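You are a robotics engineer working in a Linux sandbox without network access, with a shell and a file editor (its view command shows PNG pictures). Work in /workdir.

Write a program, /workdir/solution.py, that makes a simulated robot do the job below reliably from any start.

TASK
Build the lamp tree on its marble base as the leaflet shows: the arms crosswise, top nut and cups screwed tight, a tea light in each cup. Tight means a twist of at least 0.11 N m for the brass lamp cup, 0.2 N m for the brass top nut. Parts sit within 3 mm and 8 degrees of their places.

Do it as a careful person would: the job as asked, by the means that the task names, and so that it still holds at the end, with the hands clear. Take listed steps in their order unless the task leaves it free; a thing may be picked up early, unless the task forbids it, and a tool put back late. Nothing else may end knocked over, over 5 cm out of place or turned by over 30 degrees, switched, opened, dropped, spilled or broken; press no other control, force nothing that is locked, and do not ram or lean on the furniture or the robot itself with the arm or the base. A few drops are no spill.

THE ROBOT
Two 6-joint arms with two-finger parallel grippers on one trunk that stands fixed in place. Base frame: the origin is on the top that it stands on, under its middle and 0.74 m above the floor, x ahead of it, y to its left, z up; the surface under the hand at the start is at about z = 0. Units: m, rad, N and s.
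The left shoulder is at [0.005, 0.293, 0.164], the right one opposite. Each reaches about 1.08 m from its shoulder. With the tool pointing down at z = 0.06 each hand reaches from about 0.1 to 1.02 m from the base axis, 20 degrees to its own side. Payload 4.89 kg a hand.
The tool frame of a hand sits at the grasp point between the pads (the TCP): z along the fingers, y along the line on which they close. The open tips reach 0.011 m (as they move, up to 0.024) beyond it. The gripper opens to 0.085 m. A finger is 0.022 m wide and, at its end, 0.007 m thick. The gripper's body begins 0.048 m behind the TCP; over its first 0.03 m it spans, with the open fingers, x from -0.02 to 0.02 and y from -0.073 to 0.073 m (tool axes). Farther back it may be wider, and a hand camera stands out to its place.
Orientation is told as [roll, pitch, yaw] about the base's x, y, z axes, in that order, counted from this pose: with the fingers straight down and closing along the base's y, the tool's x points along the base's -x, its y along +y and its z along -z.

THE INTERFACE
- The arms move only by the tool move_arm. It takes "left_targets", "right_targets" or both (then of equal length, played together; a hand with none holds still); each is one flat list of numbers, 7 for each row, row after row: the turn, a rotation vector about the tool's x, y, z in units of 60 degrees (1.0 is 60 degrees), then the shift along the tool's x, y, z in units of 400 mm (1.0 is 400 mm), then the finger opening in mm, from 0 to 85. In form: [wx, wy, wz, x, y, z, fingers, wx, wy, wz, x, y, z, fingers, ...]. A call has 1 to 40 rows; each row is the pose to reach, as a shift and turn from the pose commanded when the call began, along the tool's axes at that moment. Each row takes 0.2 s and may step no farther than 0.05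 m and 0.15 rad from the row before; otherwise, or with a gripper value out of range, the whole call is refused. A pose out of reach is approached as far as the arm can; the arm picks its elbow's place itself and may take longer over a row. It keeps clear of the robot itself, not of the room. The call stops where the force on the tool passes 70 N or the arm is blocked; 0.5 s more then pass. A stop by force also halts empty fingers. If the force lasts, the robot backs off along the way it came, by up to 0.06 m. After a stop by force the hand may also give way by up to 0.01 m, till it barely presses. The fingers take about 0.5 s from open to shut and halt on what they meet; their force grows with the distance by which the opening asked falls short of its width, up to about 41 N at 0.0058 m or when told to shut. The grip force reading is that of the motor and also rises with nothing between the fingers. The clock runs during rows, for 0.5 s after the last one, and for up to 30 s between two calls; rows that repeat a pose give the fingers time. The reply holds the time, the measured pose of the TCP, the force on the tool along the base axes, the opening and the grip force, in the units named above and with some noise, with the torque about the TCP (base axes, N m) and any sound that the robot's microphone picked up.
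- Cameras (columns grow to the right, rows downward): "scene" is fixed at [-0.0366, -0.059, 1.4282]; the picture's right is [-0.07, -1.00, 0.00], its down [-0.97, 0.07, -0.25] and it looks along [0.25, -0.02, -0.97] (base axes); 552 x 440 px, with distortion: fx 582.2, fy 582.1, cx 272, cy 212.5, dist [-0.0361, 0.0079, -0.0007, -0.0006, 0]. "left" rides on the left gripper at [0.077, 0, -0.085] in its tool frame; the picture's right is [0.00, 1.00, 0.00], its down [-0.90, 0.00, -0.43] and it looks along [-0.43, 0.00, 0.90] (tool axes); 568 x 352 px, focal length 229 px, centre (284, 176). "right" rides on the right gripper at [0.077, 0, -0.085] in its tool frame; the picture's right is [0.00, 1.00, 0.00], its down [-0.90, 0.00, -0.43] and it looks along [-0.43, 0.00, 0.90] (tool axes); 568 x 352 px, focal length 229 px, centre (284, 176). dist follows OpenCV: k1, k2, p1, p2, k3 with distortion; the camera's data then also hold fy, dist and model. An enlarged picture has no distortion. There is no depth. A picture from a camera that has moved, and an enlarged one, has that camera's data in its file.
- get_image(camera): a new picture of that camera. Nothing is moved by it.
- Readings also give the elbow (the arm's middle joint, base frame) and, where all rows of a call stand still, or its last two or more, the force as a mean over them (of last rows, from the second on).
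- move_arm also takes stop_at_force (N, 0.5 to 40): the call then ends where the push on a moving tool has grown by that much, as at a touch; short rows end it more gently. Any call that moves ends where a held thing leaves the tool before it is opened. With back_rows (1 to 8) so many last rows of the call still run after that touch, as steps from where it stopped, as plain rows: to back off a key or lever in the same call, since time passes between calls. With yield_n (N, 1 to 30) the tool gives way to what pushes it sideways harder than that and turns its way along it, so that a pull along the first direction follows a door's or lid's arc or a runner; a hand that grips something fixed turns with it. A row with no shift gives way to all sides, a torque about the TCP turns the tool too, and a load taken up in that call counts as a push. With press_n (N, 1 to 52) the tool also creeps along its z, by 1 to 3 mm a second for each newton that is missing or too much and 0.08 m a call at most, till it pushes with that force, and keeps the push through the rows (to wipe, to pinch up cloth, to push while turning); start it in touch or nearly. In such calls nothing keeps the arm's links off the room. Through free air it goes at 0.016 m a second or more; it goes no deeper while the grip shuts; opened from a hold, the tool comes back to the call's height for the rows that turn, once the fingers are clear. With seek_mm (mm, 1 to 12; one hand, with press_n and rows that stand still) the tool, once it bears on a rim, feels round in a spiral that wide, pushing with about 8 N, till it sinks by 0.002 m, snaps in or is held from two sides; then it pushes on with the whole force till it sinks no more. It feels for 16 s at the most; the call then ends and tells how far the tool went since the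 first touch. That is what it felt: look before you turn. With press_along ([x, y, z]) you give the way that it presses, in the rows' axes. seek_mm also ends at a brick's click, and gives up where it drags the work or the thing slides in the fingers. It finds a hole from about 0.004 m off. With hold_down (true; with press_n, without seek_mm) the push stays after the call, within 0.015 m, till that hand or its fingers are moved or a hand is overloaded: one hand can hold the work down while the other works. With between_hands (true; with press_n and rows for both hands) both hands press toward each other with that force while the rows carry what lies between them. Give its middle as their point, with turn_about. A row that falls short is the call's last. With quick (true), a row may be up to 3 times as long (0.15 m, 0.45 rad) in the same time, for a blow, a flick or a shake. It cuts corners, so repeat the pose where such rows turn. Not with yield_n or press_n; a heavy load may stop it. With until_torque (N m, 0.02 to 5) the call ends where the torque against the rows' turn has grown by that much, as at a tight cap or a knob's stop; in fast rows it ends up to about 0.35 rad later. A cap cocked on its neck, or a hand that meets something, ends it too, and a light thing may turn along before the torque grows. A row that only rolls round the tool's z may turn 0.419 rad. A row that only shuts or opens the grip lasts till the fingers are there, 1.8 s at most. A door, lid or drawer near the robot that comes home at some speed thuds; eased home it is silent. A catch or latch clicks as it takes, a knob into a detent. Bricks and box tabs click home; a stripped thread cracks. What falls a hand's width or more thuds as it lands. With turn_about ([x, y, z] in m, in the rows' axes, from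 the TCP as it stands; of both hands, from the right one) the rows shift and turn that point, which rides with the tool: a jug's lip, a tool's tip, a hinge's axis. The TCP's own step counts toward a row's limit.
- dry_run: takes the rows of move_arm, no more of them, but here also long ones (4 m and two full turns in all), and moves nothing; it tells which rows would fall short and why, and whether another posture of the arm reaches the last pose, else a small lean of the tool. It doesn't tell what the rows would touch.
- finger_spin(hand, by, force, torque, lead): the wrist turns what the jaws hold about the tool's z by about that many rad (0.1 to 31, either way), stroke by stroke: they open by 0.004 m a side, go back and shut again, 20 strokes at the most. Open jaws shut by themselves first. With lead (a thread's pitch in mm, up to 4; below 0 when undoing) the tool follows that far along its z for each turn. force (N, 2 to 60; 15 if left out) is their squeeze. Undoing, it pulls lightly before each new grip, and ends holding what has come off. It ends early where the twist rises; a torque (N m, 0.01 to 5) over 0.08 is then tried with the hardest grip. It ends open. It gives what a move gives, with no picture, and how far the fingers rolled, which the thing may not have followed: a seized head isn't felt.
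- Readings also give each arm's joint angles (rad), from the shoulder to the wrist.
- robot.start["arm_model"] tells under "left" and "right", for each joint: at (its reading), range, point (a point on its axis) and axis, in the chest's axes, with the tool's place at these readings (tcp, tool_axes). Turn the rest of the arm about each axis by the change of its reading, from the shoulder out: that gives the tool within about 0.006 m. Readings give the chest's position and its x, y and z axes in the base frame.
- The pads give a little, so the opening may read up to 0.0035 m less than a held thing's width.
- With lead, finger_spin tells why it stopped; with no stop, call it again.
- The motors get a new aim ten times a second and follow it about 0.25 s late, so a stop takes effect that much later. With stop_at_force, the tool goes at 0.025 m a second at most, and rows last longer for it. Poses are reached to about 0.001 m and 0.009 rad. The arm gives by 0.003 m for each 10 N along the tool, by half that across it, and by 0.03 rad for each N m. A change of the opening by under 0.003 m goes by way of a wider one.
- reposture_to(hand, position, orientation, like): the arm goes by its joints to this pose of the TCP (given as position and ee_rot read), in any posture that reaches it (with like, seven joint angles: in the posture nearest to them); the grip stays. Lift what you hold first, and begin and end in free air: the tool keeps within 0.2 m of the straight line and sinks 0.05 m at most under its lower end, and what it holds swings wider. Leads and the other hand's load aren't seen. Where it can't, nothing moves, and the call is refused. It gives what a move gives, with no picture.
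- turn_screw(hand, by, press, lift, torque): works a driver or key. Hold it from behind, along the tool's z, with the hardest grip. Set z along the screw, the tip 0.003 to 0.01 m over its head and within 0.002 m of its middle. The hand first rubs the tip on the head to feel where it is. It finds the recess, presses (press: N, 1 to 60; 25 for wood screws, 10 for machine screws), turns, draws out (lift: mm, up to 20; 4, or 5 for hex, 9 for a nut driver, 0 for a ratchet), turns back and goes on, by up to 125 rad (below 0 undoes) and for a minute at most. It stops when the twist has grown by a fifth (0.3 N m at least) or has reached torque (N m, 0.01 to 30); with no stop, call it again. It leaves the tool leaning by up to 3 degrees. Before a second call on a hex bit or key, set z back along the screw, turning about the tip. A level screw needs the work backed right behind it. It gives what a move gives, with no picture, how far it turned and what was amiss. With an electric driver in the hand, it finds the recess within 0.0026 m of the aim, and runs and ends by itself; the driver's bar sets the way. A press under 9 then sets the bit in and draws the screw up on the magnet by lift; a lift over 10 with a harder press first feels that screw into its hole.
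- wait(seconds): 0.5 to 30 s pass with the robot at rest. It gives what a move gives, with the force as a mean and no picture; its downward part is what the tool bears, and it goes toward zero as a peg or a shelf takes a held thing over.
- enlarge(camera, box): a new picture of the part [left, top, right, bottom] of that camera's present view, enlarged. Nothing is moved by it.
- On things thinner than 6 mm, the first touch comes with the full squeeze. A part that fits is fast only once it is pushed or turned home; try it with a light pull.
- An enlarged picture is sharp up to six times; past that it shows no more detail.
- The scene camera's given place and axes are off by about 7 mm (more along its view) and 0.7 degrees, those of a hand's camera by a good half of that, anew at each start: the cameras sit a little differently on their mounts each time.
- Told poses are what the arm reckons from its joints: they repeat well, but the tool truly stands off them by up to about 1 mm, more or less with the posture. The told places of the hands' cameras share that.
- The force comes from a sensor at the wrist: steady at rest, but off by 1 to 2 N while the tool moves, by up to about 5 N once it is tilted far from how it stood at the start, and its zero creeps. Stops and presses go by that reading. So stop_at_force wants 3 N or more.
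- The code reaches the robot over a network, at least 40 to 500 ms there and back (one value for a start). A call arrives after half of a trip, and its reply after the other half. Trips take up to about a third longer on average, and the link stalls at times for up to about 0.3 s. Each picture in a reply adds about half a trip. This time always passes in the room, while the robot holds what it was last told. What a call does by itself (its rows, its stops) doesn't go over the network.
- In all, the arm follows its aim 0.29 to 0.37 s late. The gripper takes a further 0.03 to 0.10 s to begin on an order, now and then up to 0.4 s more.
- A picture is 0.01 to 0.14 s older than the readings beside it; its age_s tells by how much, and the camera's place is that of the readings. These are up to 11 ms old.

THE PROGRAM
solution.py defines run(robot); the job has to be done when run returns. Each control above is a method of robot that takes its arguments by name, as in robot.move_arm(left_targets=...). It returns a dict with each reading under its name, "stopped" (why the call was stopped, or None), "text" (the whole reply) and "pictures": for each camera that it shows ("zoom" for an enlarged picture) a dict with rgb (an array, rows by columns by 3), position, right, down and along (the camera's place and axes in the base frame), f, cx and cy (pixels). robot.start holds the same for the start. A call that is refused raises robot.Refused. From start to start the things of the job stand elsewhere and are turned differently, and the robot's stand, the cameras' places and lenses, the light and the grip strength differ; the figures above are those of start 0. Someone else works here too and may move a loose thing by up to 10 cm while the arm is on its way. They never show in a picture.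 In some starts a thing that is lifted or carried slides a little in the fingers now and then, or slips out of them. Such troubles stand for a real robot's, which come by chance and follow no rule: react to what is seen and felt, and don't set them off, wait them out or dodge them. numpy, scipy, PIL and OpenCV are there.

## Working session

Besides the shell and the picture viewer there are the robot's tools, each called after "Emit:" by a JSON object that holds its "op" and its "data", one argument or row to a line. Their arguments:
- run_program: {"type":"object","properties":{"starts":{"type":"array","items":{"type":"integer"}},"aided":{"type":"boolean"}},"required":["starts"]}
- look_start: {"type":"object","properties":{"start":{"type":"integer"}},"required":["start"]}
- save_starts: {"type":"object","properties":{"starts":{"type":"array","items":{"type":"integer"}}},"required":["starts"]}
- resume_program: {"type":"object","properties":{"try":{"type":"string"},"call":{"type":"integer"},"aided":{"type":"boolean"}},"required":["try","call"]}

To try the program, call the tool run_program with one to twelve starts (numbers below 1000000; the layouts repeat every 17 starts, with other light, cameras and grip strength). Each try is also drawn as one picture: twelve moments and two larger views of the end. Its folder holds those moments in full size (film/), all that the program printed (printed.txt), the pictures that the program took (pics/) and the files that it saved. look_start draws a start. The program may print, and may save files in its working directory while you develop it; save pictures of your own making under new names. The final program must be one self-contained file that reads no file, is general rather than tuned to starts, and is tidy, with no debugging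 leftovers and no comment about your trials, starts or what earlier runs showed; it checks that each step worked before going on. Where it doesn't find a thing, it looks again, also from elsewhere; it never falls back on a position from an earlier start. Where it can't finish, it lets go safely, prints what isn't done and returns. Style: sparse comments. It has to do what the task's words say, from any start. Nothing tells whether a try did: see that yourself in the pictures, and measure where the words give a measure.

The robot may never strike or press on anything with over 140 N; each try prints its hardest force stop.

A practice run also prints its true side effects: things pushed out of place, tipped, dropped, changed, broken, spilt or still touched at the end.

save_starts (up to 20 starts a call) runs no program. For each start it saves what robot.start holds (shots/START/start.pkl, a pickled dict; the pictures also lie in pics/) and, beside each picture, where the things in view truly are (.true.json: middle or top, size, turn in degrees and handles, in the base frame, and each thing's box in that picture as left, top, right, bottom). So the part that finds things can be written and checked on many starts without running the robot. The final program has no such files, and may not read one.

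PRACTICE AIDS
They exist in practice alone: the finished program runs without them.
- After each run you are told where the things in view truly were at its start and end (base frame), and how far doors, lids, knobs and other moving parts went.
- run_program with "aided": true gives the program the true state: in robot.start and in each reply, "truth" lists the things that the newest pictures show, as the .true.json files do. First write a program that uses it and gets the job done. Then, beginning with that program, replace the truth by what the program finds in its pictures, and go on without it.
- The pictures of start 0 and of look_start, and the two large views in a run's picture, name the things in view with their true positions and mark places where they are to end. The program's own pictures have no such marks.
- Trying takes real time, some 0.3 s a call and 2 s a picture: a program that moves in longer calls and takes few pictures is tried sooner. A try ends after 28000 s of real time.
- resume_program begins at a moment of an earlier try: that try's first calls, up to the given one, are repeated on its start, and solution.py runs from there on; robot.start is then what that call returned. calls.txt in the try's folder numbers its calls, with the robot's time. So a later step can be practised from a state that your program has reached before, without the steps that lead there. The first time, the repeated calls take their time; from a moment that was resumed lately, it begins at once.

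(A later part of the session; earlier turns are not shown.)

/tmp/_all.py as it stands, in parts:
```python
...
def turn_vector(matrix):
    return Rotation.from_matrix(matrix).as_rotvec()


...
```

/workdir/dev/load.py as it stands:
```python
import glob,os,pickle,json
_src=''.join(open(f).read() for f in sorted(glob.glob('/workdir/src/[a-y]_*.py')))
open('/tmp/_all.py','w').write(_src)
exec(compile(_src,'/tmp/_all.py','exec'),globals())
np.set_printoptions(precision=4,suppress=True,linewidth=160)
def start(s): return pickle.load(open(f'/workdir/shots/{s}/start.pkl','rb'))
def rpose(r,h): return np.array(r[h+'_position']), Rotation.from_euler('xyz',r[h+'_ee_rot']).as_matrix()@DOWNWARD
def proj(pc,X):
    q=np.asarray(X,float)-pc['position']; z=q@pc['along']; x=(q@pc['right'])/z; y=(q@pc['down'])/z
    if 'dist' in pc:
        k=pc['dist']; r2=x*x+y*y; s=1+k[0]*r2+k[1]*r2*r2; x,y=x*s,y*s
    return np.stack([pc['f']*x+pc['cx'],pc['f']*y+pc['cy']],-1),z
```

Emit:
{"op": "run_program", "data": {
  "starts": [0,1,2,3,4,8,11,12],
  "aided": true
}}

```text
start 0: the program ran to its end; ended at 80 s after 62 calls; force stops 0; side effects: none; picture: runs/010_start0/film.png
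truly, at the start (base frame, m): marble lamp base middle [0.24, 0.041, 0.084], turned 9.0 degrees; red bead middle [0.455, -0.113, 0.02], turned -78.0 degrees; long lamp arm middle [0.466, 0.266, 0.012], turned -96.0 degrees; tea light middle [0.325, -0.443, 0.009], turned -79.0 degrees; tea light middle [0.291, -0.11, 0.009], turned -174.0 degrees; green bead middle [0.407, 0.076, 0.028], turned 136.0 degrees; short lamp arm middle [0.33, 0.224, 0.012], turned 8.0 degrees; tea light middle [0.531, -0.337, 0.009], turned 42.0 degrees; tea light middle [0.413, -0.194, 0.009], turned 24.0 degrees; brass lamp cup middle [0.408, -0.399, 0.012], turned 79.0 degrees; brass lamp cup middle [0.273, -0.2, 0.012], turned 55.0 degrees; brass lamp cup middle [0.297, -0.286, 0.012], turned 93.0 degrees; brass lamp cup middle [0.404, -0.026, 0.012], turned 145.0 degrees; brass top nut middle [0.493, 0.067, 0.023], turned -28.0 degrees; lamp tree leaflet middle [0.635, 0.0, 0.133], turned -90.0 degrees
truly, at the end (base frame, m): marble lamp base middle [0.28, 0.124, 0.084], turned 8.0 degrees; red bead middle [0.455, -0.113, 0.02], turned -78.0 degrees; long lamp arm middle [0.466, 0.266, 0.012], turned -96.0 degrees; tea light middle [0.325, -0.443, 0.009], turned -79.0 degrees; tea light middle [0.291, -0.11, 0.009], turned -174.0 degrees; green bead middle [0.407, 0.076, 0.028], turned 136.0 degrees; short lamp arm middle [0.33, 0.224, 0.012], turned 8.0 degrees; tea light middle [0.531, -0.337, 0.009], turned 42.0 degrees; tea light middle [0.413, -0.194, 0.009], turned 24.0 degrees; brass lamp cup middle [0.408, -0.399, 0.012], turned 79.0 degrees; brass lamp cup middle [0.273, -0.2, 0.012], turned 55.0 degrees; brass lamp cup middle [0.297, -0.286, 0.012], turned 93.0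 degrees; brass lamp cup middle [0.404, -0.026, 0.012], turned 145.0 degrees; brass top nut middle [0.493, 0.067, 0.023], turned -28.0 degrees
park True
park True
no look tea light [ 0.325 -0.443  0.   ]
no look cup [ 0.408 -0.399  0.   ]
clock 80.4 34

start 1: the program ran to its end; ended at 88 s after 61 calls; force stops 0; side effects: none; picture: runs/010_start1/film.png
truly, at the start (base frame, m): marble lamp base middle [0.301, -0.02, 0.084], turned -96.0 degrees; red bead middle [0.139, 0.029, 0.02], turned -112.0 degrees; long lamp arm middle [0.453, 0.25, 0.012], turned -76.0 degrees; tea light middle [0.232, -0.402, 0.009], turned 67.0 degrees; tea light middle [0.445, -0.087, 0.009], turned -162.0 degrees; green bead middle [0.351, 0.141, 0.028], turned -21.0 degrees; short lamp arm middle [0.266, 0.233, 0.012], turned -110.0 degrees; tea light middle [0.457, -0.187, 0.009], turned 4.0 degrees; tea light middle [0.255, -0.308, 0.009], turned 85.0 degrees; brass lamp cup middle [0.337, -0.152, 0.012], turned -27.0 degrees; brass lamp cup middle [0.35, -0.228, 0.012], turned 75.0 degrees; brass lamp cup middle [0.099, -0.145, 0.012], turned -132.0 degrees; brass lamp cup middle [0.18, -0.188, 0.012], turned -25.0 degrees; brass top nut middle [0.228, 0.092, 0.023], turned 157.0 degrees; lamp tree leaflet middle [0.626, -0.002, 0.133], turned -89.0 degrees
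truly, at the end (base frame, m): marble lamp base middle [0.301, -0.02, 0.084], turned -96.0 degrees; red bead middle [0.139, 0.029, 0.02], turned -112.0 degrees; long lamp arm middle [0.453, 0.25, 0.012], turned -76.0 degrees; tea light middle [0.232, -0.402, 0.009], turned 67.0 degrees; tea light middle [0.445, -0.087, 0.009], turned -162.0 degrees; green bead middle [0.351, 0.141, 0.028], turned -21.0 degrees; short lamp arm middle [0.266, 0.233, 0.012], turned -110.0 degrees; tea light middle [0.457, -0.187, 0.009], turned 4.0 degrees; tea light middle [0.255, -0.308, 0.009], turned 85.0 degrees; brass lamp cup middle [0.337, -0.152, 0.012], turned -27.0 degrees; brass lamp cup middle [0.35, -0.228, 0.012], turned 75.0 degrees; brass lamp cup middle [0.099, -0.145, 0.012], turned -132.0 degrees; brass lamp cup middle [0.18, -0.188, 0.012], turned -25.0 degrees; brass top nut middle [0.228, 0.092, 0.023], turned 157.0 degrees
park True
park True
no look tea light [ 0.232 -0.402  0.   ]
clock 88.1 34

start 2: the program ran to its end; ended at 93 s after 64 calls; force stops 0; side effects: none; picture: runs/010_start2/film.png
truly, at the start (base frame, m): marble lamp base middle [0.325, 0.099, 0.084], turned 84.0 degrees; red bead middle [0.226, 0.249, 0.02], turned -152.0 degrees; long lamp arm middle [0.484, 0.169, 0.012], turned 80.0 degrees; tea light middle [0.411, -0.132, 0.009], turned 49.0 degrees; tea light middle [0.206, -0.375, 0.009], turned -154.0 degrees; green bead middle [0.161, 0.115, 0.028], turned 15.0 degrees; short lamp arm middle [0.406, 0.379, 0.012], turned 6.0 degrees; tea light middle [0.463, -0.353, 0.009], turned 35.0 degrees; tea light middle [0.355, -0.012, 0.009], turned -17.0 degrees; brass lamp cup middle [0.251, -0.287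, 0.012], turned -111.0 degrees; brass lamp cup middle [0.263, -0.033, 0.012], turned 146.0 degrees; brass lamp cup middle [0.314, -0.146, 0.012], turned 90.0 degrees; brass lamp cup middle [0.42, -0.215, 0.012], turned -95.0 degrees; brass top nut middle [0.306, 0.223, 0.023], turned 140.0 degrees; lamp tree leaflet middle [0.634, 0.001, 0.133], turned -90.0 degrees; painted pine box middle [0.423, 0.5, 0.013], turned -88.0 degrees
truly, at the end (base frame, m): marble lamp base middle [0.325, 0.099, 0.084], turned 84.0 degrees; red bead middle [0.226, 0.249, 0.02], turned -152.0 degrees; long lamp arm middle [0.484, 0.169, 0.012], turned 80.0 degrees; tea light middle [0.411, -0.132, 0.009], turned 49.0 degrees; tea light middle [0.206, -0.375, 0.009], turned -154.0 degrees; green bead middle [0.161, 0.115, 0.028], turned 15.0 degrees; short lamp arm middle [0.406, 0.379, 0.012], turned 6.0 degrees; tea light middle [0.463, -0.353, 0.009], turned 35.0 degrees; tea light middle [0.355, -0.012, 0.009], turned -17.0 degrees; brass lamp cup middle [0.251, -0.287, 0.012], turned -111.0 degrees; brass lamp cup middle [0.263, -0.033, 0.012], turned 146.0 degrees; brass lamp cup middle [0.314, -0.146, 0.012], turned 90.0 degrees; brass lamp cup middle [0.42, -0.215, 0.012], turned -95.0 degrees; brass top nut middle [0.306, 0.223, 0.023], turned 140.0 degrees
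park True
park True
no look tea light [ 0.206 -0.375  0.   ]
clock 93.0 34

start 3: the program ran to its end; ended at 98 s after 62 calls; force stops 0; side effects: none; picture: runs/010_start3/film.png
truly, at the start (base frame, m): marble lamp base middle [0.37, -0.012, 0.084], turned -85.0 degrees; red bead middle [0.244, 0.389, 0.02], turned 87.0 degrees; long lamp arm middle [0.449, 0.276, 0.012], turned -83.0 degrees; tea light middle [0.21, -0.029, 0.009], turned -54.0 degrees; tea light middle [0.449, -0.219, 0.009], turned -62.0 degrees; green bead middle [0.139, 0.147, 0.028], turned 142.0 degrees; short lamp arm middle [0.323, 0.312, 0.012], turned -109.0 degrees; tea light middle [0.434, -0.128, 0.009], turned -2.0 degrees; tea light middle [0.087, -0.266, 0.009], turned -129.0 degrees; brass lamp cup middle [0.241, -0.169, 0.012], turned -104.0 degrees; brass lamp cup middle [0.337, -0.14, 0.012], turned 40.0 degrees; brass lamp cup middle [0.302, -0.337, 0.012], turned 154.0 degrees; brass lamp cup middle [0.487, 0.004, 0.012], turned 17.0 degrees; brass top nut middle [0.312, 0.107, 0.023], turned 44.0 degrees; lamp tree leaflet middle [0.635, 0.0, 0.133], turned -90.0 degrees; painted pine box middle [0.423, 0.5, 0.013], turned -88.0 degrees
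truly, at the end (base frame, m): marble lamp base middle [0.37, -0.012, 0.084], turned -85.0 degrees; red bead middle [0.244, 0.389, 0.02], turned 87.0 degrees; long lamp arm middle [0.449, 0.276, 0.012], turned -83.0 degrees; tea light middle [0.21, -0.029, 0.009], turned -54.0 degrees; tea light middle [0.449, -0.219, 0.009], turned -62.0 degrees; green bead middle [0.139, 0.147, 0.028], turned 142.0 degrees; short lamp arm middle [0.323, 0.312, 0.012], turned -109.0 degrees; tea light middle [0.434, -0.128, 0.009], turned -2.0 degrees; tea light middle [0.087, -0.266, 0.009], turned -129.0 degrees; brass lamp cup middle [0.241, -0.169, 0.012], turned -104.0 degrees; brass lamp cup middle [0.337, -0.14, 0.012], turned 40.0 degrees; brass lamp cup middle [0.302, -0.337, 0.012], turned 154.0 degrees; brass lamp cup middle [0.487, 0.004, 0.012], turned 17.0 degrees; brass top nut middle [0.312, 0.107, 0.023], turned 44.0 degrees
park True
park True
clock 97.5 34

start 4: the program ran to its end; ended at 53 s after 43 calls; force stops 0; side effects: none; picture: runs/010_start4/film.png
truly, at the start (base frame, m): marble lamp base middle [0.183, -0.039, 0.084], turned 167.0 degrees; red bead middle [0.392, 0.095, 0.02], turned 93.0 degrees; long lamp arm middle [0.479, 0.16, 0.012], turned -87.0 degrees; tea light middle [0.316, -0.261, 0.009], turned -171.0 degrees; tea light middle [0.137, -0.247, 0.009], turned -142.0 degrees; green bead middle [0.244, 0.153, 0.028], turned -100.0 degrees; short lamp arm middle [0.363, 0.243, 0.012], turned -98.0 degrees; tea light middle [0.303, -0.096, 0.009], turned 42.0 degrees; tea light middle [0.415, -0.28, 0.009], turned 95.0 degrees; brass lamp cup middle [0.4, -0.06, 0.012], turned 95.0 degrees; brass lamp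 cup middle [0.598, -0.292, 0.012], turned 68.0 degrees; brass lamp cup middle [0.321, 0.025, 0.012], turned 86.0 degrees; brass lamp cup middle [0.348, -0.366, 0.012], turned 141.0 degrees; brass top nut middle [0.121, 0.16, 0.023], turned 27.0 degrees; lamp tree leaflet middle [0.635, 0.0, 0.133], turned -90.0 degrees
truly, at the end (base frame, m): marble lamp base middle [0.183, -0.039, 0.084], turned 167.0 degrees; red bead middle [0.392, 0.095, 0.02], turned 93.0 degrees; long lamp arm middle [0.479, 0.16, 0.012], turned -87.0 degrees; tea light middle [0.316, -0.261, 0.009], turned -171.0 degrees; tea light middle [0.137, -0.247, 0.009], turned -142.0 degrees; green bead middle [0.244, 0.153, 0.028], turned -100.0 degrees; short lamp arm middle [0.363, 0.243, 0.012], turned -98.0 degrees; tea light middle [0.303, -0.096, 0.009], turned 42.0 degrees; tea light middle [0.415, -0.28, 0.009], turned 95.0 degrees; brass lamp cup middle [0.4, -0.06, 0.012], turned 95.0 degrees; brass lamp cup middle [0.598, -0.292, 0.012], turned 68.0 degrees; brass lamp cup middle [0.321, 0.025, 0.012], turned 86.0 degrees; brass lamp cup middle [0.348, -0.366, 0.012], turned 141.0 degrees; brass top nut middle [0.121, 0.16, 0.023], turned 27.0 degrees
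park True
no calib left 2.0
park True
no calib right 0
no calib right -2.0
no calib right 2.0
no look tea light [ 0.137 -0.247  0.   ]
clock 52.9 26

start 8: the program ran to its end; ended at 134 s after 68 calls; force stops 0; side effects: none; picture: runs/010_start8/film.png
truly, at the start (base frame, m): marble lamp base middle [0.281, -0.019, 0.084], turned -54.0 degrees; red bead middle [0.14, 0.134, 0.02], turned -137.0 degrees; long lamp arm middle [0.409, 0.159, 0.012], turned -86.0 degrees; tea light middle [0.233, -0.363, 0.009], turned 130.0 degrees; tea light middle [0.133, -0.202, 0.009], turned 156.0 degrees; green bead middle [0.063, 0.222, 0.028], turned -23.0 degrees; short lamp arm middle [0.319, 0.223, 0.012], turned -77.0 degrees; tea light middle [0.525, -0.348, 0.009], turned 115.0 degrees; tea light middle [0.42, -0.048, 0.009], turned 41.0 degrees; brass lamp cup middle [0.121, 0.031, 0.012], turned 126.0 degrees; brass lamp cup middle [0.397, -0.196, 0.012], turned 120.0 degrees; brass lamp cup middle [0.353, -0.383, 0.012], turned 7.0 degrees; brass lamp cup middle [0.36, -0.275, 0.012], turned 173.0 degrees; brass top nut middle [0.212, 0.361, 0.023], turned 115.0 degrees; lamp tree leaflet middle [0.583, -0.084, 0.133], turned -91.0 degrees
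truly, at the end (base frame, m): marble lamp base middle [0.281, -0.019, 0.084], turned -54.0 degrees; red bead middle [0.14, 0.134, 0.02], turned -137.0 degrees; long lamp arm middle [0.409, 0.159, 0.012], turned -86.0 degrees; tea light middle [0.233, -0.363, 0.009], turned 130.0 degrees; tea light middle [0.133, -0.202, 0.009], turned 156.0 degrees; green bead middle [0.063, 0.222, 0.028], turned -23.0 degrees; short lamp arm middle [0.319, 0.223, 0.012], turned -77.0 degrees; tea light middle [0.525, -0.348, 0.009], turned 115.0 degrees; tea light middle [0.42, -0.048, 0.009], turned 41.0 degrees; brass lamp cup middle [0.121, 0.031, 0.012], turned 126.0 degrees; brass lamp cup middle [0.397, -0.196, 0.012], turned 120.0 degrees; brass lamp cup middle [0.353, -0.383, 0.012], turned 7.0 degrees; brass lamp cup middle [0.36, -0.275, 0.012], turned 173.0 degrees; brass top nut middle [0.212, 0.361, 0.023], turned 115.0 degrees; lamp tree leaflet middle [0.583, -0.084, 0.133], turned -91.0 degrees
park True
no look top nut [0.212 0.361 0.   ]
park True
no look tea light [ 0.133 -0.202  0.   ]
clock 133.6 32

start 11: the program ran to its end; ended at 98 s after 64 calls; force stops 0; side effects: none; picture: runs/010_start11/film.png
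truly, at the start (base frame, m): marble lamp base middle [0.249, 0.012, 0.084], turned -93.0 degrees; red bead middle [0.337, 0.182, 0.02], turned -78.0 degrees; long lamp arm middle [0.091, 0.157, 0.012], turned -72.0 degrees; tea light middle [0.312, -0.343, 0.009], turned 11.0 degrees; tea light middle [0.153, -0.099, 0.009], turned -87.0 degrees; green bead middle [0.101, -0.042, 0.028], turned -83.0 degrees; short lamp arm middle [0.433, 0.338, 0.012], turned -108.0 degrees; tea light middle [0.444, -0.253, 0.009], turned 145.0 degrees; brass lamp cup middle [0.276, -0.249, 0.012], turned -53.0 degrees; brass lamp cup middle [0.192, -0.277, 0.012], turned 1.0 degrees; brass lamp cup middle [0.364, 0.049, 0.012], turned -69.0 degrees; brass lamp cup middle [0.28, -0.159, 0.012], turned 144.0 degrees; brass top nut middle [0.177, 0.265, 0.023], turned 99.0 degrees; lamp tree leaflet middle [0.519, 0.019, 0.133], turned -88.0 degrees
truly, at the end (base frame, m): marble lamp base middle [0.249, 0.012, 0.084], turned -93.0 degrees; red bead middle [0.337, 0.182, 0.02], turned -78.0 degrees; long lamp arm middle [0.091, 0.157, 0.012], turned -72.0 degrees; tea light middle [0.312, -0.343, 0.009], turned 11.0 degrees; tea light middle [0.153, -0.099, 0.009], turned -87.0 degrees; green bead middle [0.101, -0.042, 0.028], turned -83.0 degrees; short lamp arm middle [0.433, 0.338, 0.012], turned -108.0 degrees; tea light middle [0.444, -0.253, 0.009], turned 145.0 degrees; tea light middle [0.067, -0.285, 0.009], turned 1.0 degrees; brass lamp cup middle [0.276, -0.249, 0.012], turned -53.0 degrees; brass lamp cup middle [0.192, -0.277, 0.012], turned 1.0 degrees; brass lamp cup middle [0.364, 0.049, 0.012], turned -69.0 degrees; brass lamp cup middle [0.28, -0.159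, 0.012], turned 144.0 degrees; brass top nut middle [0.177, 0.265, 0.023], turned 99.0 degrees
park True
park True
no look tea light [ 0.153 -0.099  0.   ]
clock 98.2 34

start 12: the program ran to its end; ended at 83 s after 55 calls; force stops 0; side effects: none; picture: runs/010_start12/film.png
truly, at the start (base frame, m): marble lamp base middle [0.295, -0.286, 0.084], turned -94.0 degrees; red bead middle [0.176, -0.338, 0.02], turned -116.0 degrees; long lamp arm middle [0.534, -0.032, 0.012], turned 4.0 degrees; tea light middle [0.313, -0.424, 0.009], turned -112.0 degrees; tea light middle [0.321, -0.682, 0.009], turned -107.0 degrees; green bead middle [0.463, -0.219, 0.028], turned -161.0 degrees; short lamp arm middle [0.334, -0.114, 0.012], turned 70.0 degrees; tea light middle [0.474, -0.361, 0.009], turned -90.0 degrees; tea light middle [0.338, -0.605, 0.009], turned -11.0 degrees; brass lamp cup middle [0.152, -0.636, 0.012], turned -99.0 degrees; brass lamp cup middle [0.175, -0.717, 0.012], turned -23.0 degrees; brass lamp cup middle [0.24, -0.496, 0.012], turned -48.0 degrees; brass lamp cup middle [0.362, -0.535, 0.012], turned -65.0 degrees; brass top nut middle [0.254, -0.095, 0.023], turned 28.0 degrees; lamp tree leaflet middle [0.635, -0.3, 0.133], turned -90.0 degrees; painted pine box middle [0.423, 0.2, 0.013], turned -88.0 degrees
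truly, at the end (base frame, m): marble lamp base middle [0.295, -0.286, 0.084], turned -94.0 degrees; red bead middle [0.176, -0.338, 0.02], turned -116.0 degrees; long lamp arm middle [0.534, -0.032, 0.012], turned 4.0 degrees; tea light middle [0.313, -0.424, 0.009], turned -112.0 degrees; tea light middle [0.321, -0.682, 0.009], turned -107.0 degrees; green bead middle [0.463, -0.219, 0.028], turned -161.0 degrees; short lamp arm middle [0.334, -0.114, 0.012], turned 70.0 degrees; tea light middle [0.474, -0.361, 0.009], turned -90.0 degrees; tea light middle [0.338, -0.605, 0.009], turned -11.0 degrees; brass lamp cup middle [0.152, -0.636, 0.012], turned -99.0 degrees; brass lamp cup middle [0.175, -0.717, 0.012], turned -23.0 degrees; brass lamp cup middle [0.24, -0.496, 0.012], turned -48.0 degrees; brass lamp cup middle [0.362, -0.535, 0.012], turned -65.0 degrees; brass top nut middle [0.254, -0.095, 0.023], turned 28.0 degrees
truly, parts that move: painted swivel lid turns from 0 (shut) to 135 (open) degrees: 130 at the start, 130 to 130 on the way, 130 at the end
park True
no calib left 0
no calib left 2.0
park True
clock 82.5 30
```

```bash
ls /workdir/runs
```

```text
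002_start0
003_start0
004_start0
005_start0
006_start0
007_start0
008_start0
010_start0
010_start1
010_start11
010_start12
010_start2
010_start3
010_start4
010_start8
```

```bash
cd /workdir && cat > dev/sheet.py <<'E'
import pickle,sys,cv2,numpy as np
def sheet(ims,cols,scale,out,labels=None):
    ims=[cv2.resize(i,None,fx=scale,fy=scale,interpolation=cv2.INTER_AREA if scale<1 else cv2.INTER_LINEAR) for i in ims]
    h=max(i.shape[0] for i in ims); w=max(i.shape[1] for i in ims); rows=-(-len(ims)//cols)
    M=np.zeros((rows*h,cols*w,3),np.uint8)
    for k,i in enumerate(ims):
        M[k//cols*h:k//cols*h+i.shape[0],k%cols*w:k%cols*w+i.shape[1]]=i
        if labels: cv2.putText(M,labels[k],(k%cols*w+3,k//cols*h+12),0,0.4,(255,255,0),1)
    cv2.imwrite(out,M[...,::-1])
def log(s,run='010'): return pickle.load(open(f'/workdir/runs/{run}_start{s}/log.pkl','rb'))
E
python3 -c "
exec(open('dev/sheet.py').read())
ims=[];lb=[]
for s in (2,12,11):
    for e in log(s)['log']:
        if e['tag']=='survey': ims.append(e['pic']['rgb']); lb.append(f'{s} {e[\"hand\"]}')
    e=[e for e in log(s)['log'] if e['tag']=='calib' and not e['zoom']][1]; ims.append(e['pic']['rgb']); lb.append('calib')
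sheet(ims,3,0.9,'/tmp/m.png',lb)
"
```

```text
(no output)
```

View /tmp/m.png

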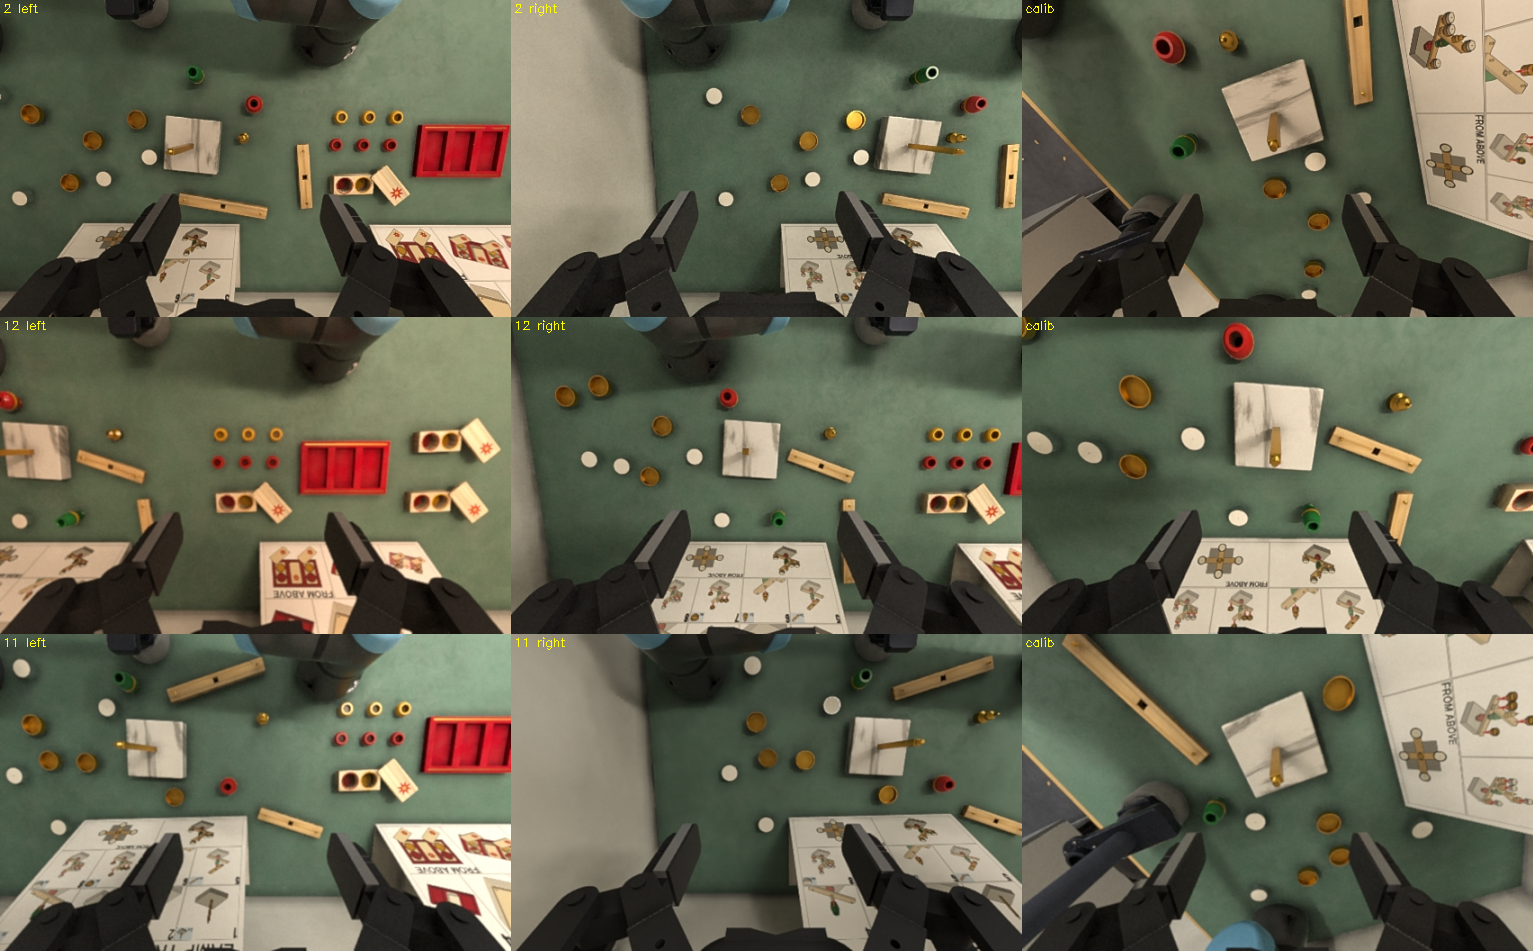

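```bash
cd /workdir && cat > dev/t7.py <<'E'
exec(open('/workdir/dev/load.py').read()); exec(open('/workdir/dev/sheet.py').read())
for s in (1,3):
  for e in log(s)['log']:
    if e['zoom']: continue
    p,R=rpose(e['reading'],e['hand']); pc=e['pic']
    A=R.T@np.c_[pc['right'],pc['down'],pc['along']]
    print(s,e['hand'],f"{e['tag']:10s}",R.T@(pc['position']-p)*1000, turn_vector(A), 'q',np.array(e['reading'][e['hand']+'_joint angles'])[[0,1,3,4,5,6]].round(1), 'bright',np.median(pc['rgb'].reshape(-1,3),0))
E
python3 dev/t7.py
```

```text
1 left start      [ 77.5  -0.2 -85.3] [-0.3489 -0.3502  1.5414] q [0.4 0.2 1.4 1.6 1.6 0.4] bright [85. 94. 73.]
1 right start      [ 76.2      0.2684 -84.1996] [-0.3474 -0.3511  1.5416] q [-0.2 -0.6  2.   1.4  1.6 -0.2] bright [77. 91. 73.]
1 left survey     [ 77.4368  -0.2014 -85.2695] [-0.3486 -0.3479  1.543 ] q [ 0.1 -0.3  1.6  1.   1.5  0.1] bright [83. 89. 68.]
1 right survey     [ 76.1882   0.5658 -84.6028] [-0.3456 -0.3484  1.543 ] q [ 0.1 -0.3  1.6  1.   1.5  0.1] bright [83. 98. 79.]
1 left calib      [ 77.2434  -0.0401 -85.192 ] [-0.3478 -0.3513  1.5408] q [ 0.8 -0.   1.8  1.8  1.6  0.8] bright [86. 96. 74.]
1 left calib      [ 76.4873  -0.3873 -85.418 ] [-0.3514 -0.3485  1.5419] q [ 0.8  0.   1.8  1.8  1.6 -1.2] bright [78. 88. 69.]
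1 left calib      [ 76.8175   0.8198 -85.6198] [-0.3452 -0.3482  1.5426] q [ 0.8 -0.   1.8  1.8  1.6  2.8] bright [86. 95. 75.]
1 left red bead   [ 77.8073   0.1623 -84.4693] [-0.3494 -0.3492  1.5436] q [ 0.4 -0.2  2.7  2.2  0.6  1.3] bright [71. 80. 62.]
1 left long arm   [ 76.8363   0.5585 -84.6449] [-0.347  -0.3522  1.5418] q [ 0.1 -0.   2.2  2.2  1.6  1.9] bright [85. 97. 74.]
1 left green bead [ 77.0356   0.3597 -85.4314] [-0.3469 -0.3456  1.5441] q [ 0.  -0.3  2.7  2.8  1.   2.1] bright [83. 93. 71.]
1 left short arm  [ 76.9869   0.4421 -85.5705] [-0.3489 -0.3483  1.5421] q [ 0.2 -0.5  2.5  2.   1.6  1.5] bright [77. 87. 67.]
1 left top nut    [ 76.706    0.4616 -85.5836] [-0.3437 -0.3481  1.5408] q [ 0.7 -0.2  2.4  2.2  1.6  1.7] bright [83. 91. 71.]
1 right calib      [ 76.4688   0.5687 -84.3463] [-0.3479 -0.3509  1.541 ] q [ 0.7 -0.1  1.8  1.8  1.6  0.7] bright [ 85. 101.  81.]
1 right calib      [ 77.2665   0.2117 -84.3006] [-0.351  -0.3477  1.542 ] q [ 0.7 -0.1  1.8  1.8  1.6  2.7] bright [78. 90. 74.]
1 right calib      [ 76.7638  -0.5674 -84.3   ] [-0.3465 -0.3481  1.5419] q [ 0.7 -0.1  1.9  1.8  1.6 -1.3] bright [76. 88. 72.]
1 right tea light  [ 76.5537  -0.308  -84.2541] [-0.3439 -0.3487  1.5417] q [ 0.4  0.2  2.   2.2  1.6 -1.6] bright [79. 91. 73.]
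1 right tea light  [ 76.4088  -0.5664 -84.2654] [-0.3465 -0.3454  1.5427] q [ 0.2  0.   2.1  2.2  1.6 -1.8] bright [81. 95. 76.]
1 right cup        [ 76.7399  -0.384  -84.4183] [-0.3486 -0.3479  1.5425] q [ 0.4 -0.1  2.3  2.2  1.6 -1.6] bright [82. 97. 78.]
1 right cup        [ 76.2373  -0.6046 -84.4881] [-0.346  -0.3438  1.5433] q [ 0.2 -0.3  2.4  2.1  1.6 -1.8] bright [75. 90. 72.]
3 left start      [ 76.5   0.5 -85.4] [-0.3482 -0.3477  1.542 ] q [ 0.1 -0.   1.8  1.8  1.6  0.1] bright [80. 92. 73.]
3 right start      [ 77.0291  -0.9855 -84.4564] [-0.3481 -0.3473  1.541 ] q [ 0.1 -0.   1.6  1.6  1.6  0.1] bright [ 99. 101.  79.]
3 left survey     [ 76.9694   0.6    -85.8271] [-0.3439 -0.3447  1.5418] q [ 0.1 -0.3  1.6  1.   1.5  0.1] bright [76. 87. 69.]
3 right survey     [ 76.408   -0.4431 -84.6432] [-0.345  -0.3451  1.5414] q [ 0.1 -0.3  1.6  1.   1.5  0.1] bright [80. 90. 69.]
3 left calib      [ 76.4441   0.5011 -85.2961] [-0.3489 -0.3487  1.5424] q [0.7 0.1 1.7 1.8 1.6 0.7] bright [84. 98. 78.]
3 left calib      [ 77.401    0.2507 -85.4908] [-0.3479 -0.3505  1.5407] q [ 0.7  0.1  1.7  1.8  1.6 -1.3] bright [63. 73. 58.]
3 left calib      [ 76.5713  -0.4967 -85.6533] [-0.3499 -0.3477  1.5409] q [0.7 0.1 1.7 1.8 1.6 2.7] bright [70. 79. 63.]
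3 left red bead   [ 77.2039   0.1273 -85.6761] [-0.3525 -0.3446  1.5414] q [-0.6 -0.1  2.3  1.3  1.6 -0. ] bright [60. 71. 56.]
3 left long arm   [ 76.4312   0.3322 -85.4366] [-0.3469 -0.349   1.5431] q [ 0.  -0.1  2.2  2.2  1.6  1.7] bright [79. 93. 73.]
3 left green bead [ 77.0243   0.4086 -85.4686] [-0.3461 -0.3459  1.541 ] q [ 0.3 -0.4  2.5  1.6  1.1  0.6] bright [65. 75. 62.]
3 left short arm  [ 76.6824  -0.3201 -85.1667] [-0.3523 -0.3497  1.5412] q [-0.1 -0.5  2.5  2.   1.6  1.1] bright [76. 88. 68.]
3 left cup        [ 76.6781  -0.0379 -85.5548] [-0.3506 -0.3471  1.5439] q [0.5 0.4 1.8 2.1 1.6 1.5] bright [95. 97. 78.]
3 left top nut    [ 76.3644  -0.5231 -85.5515] [-0.3524 -0.3436  1.5424] q [ 0.6 -0.1  2.3  2.2  1.6  1.6] bright [76. 88. 70.]
3 right calib      [ 76.6024  -0.3326 -84.402 ] [-0.3462 -0.3476  1.5411] q [0.7 0.  1.7 1.8 1.6 0.7] bright [87. 95. 72.]
3 right calib      [ 76.4574   0.0569 -84.3003] [-0.3485 -0.3496  1.5406] q [0.7 0.  1.7 1.8 1.6 2.7] bright [ 91. 103.  79.]
3 right calib      [ 77.3138   0.1023 -84.3914] [-0.3513 -0.3493  1.5407] q [ 0.7  0.   1.7  1.8  1.6 -1.3] bright [85. 95. 73.]
3 right tea light  [ 77.6689  -0.1238 -84.1899] [-0.3533 -0.3481  1.5412] q [ 0.9 -0.1  2.2  2.2  1.6 -1.1] bright [85. 95. 73.]
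3 right tea light  [ 77.5507   0.1426 -84.4798] [-0.3487 -0.3476  1.5415] q [ 0.2 -0.   2.2  2.2  1.6 -1.8] bright [87. 99. 75.]
3 right cup        [ 77.241    0.6898 -84.4149] [-0.3476 -0.3483  1.541 ] q [ 0.5 -0.4  2.5  2.1  1.6 -1.5] bright [86. 97. 75.]
```

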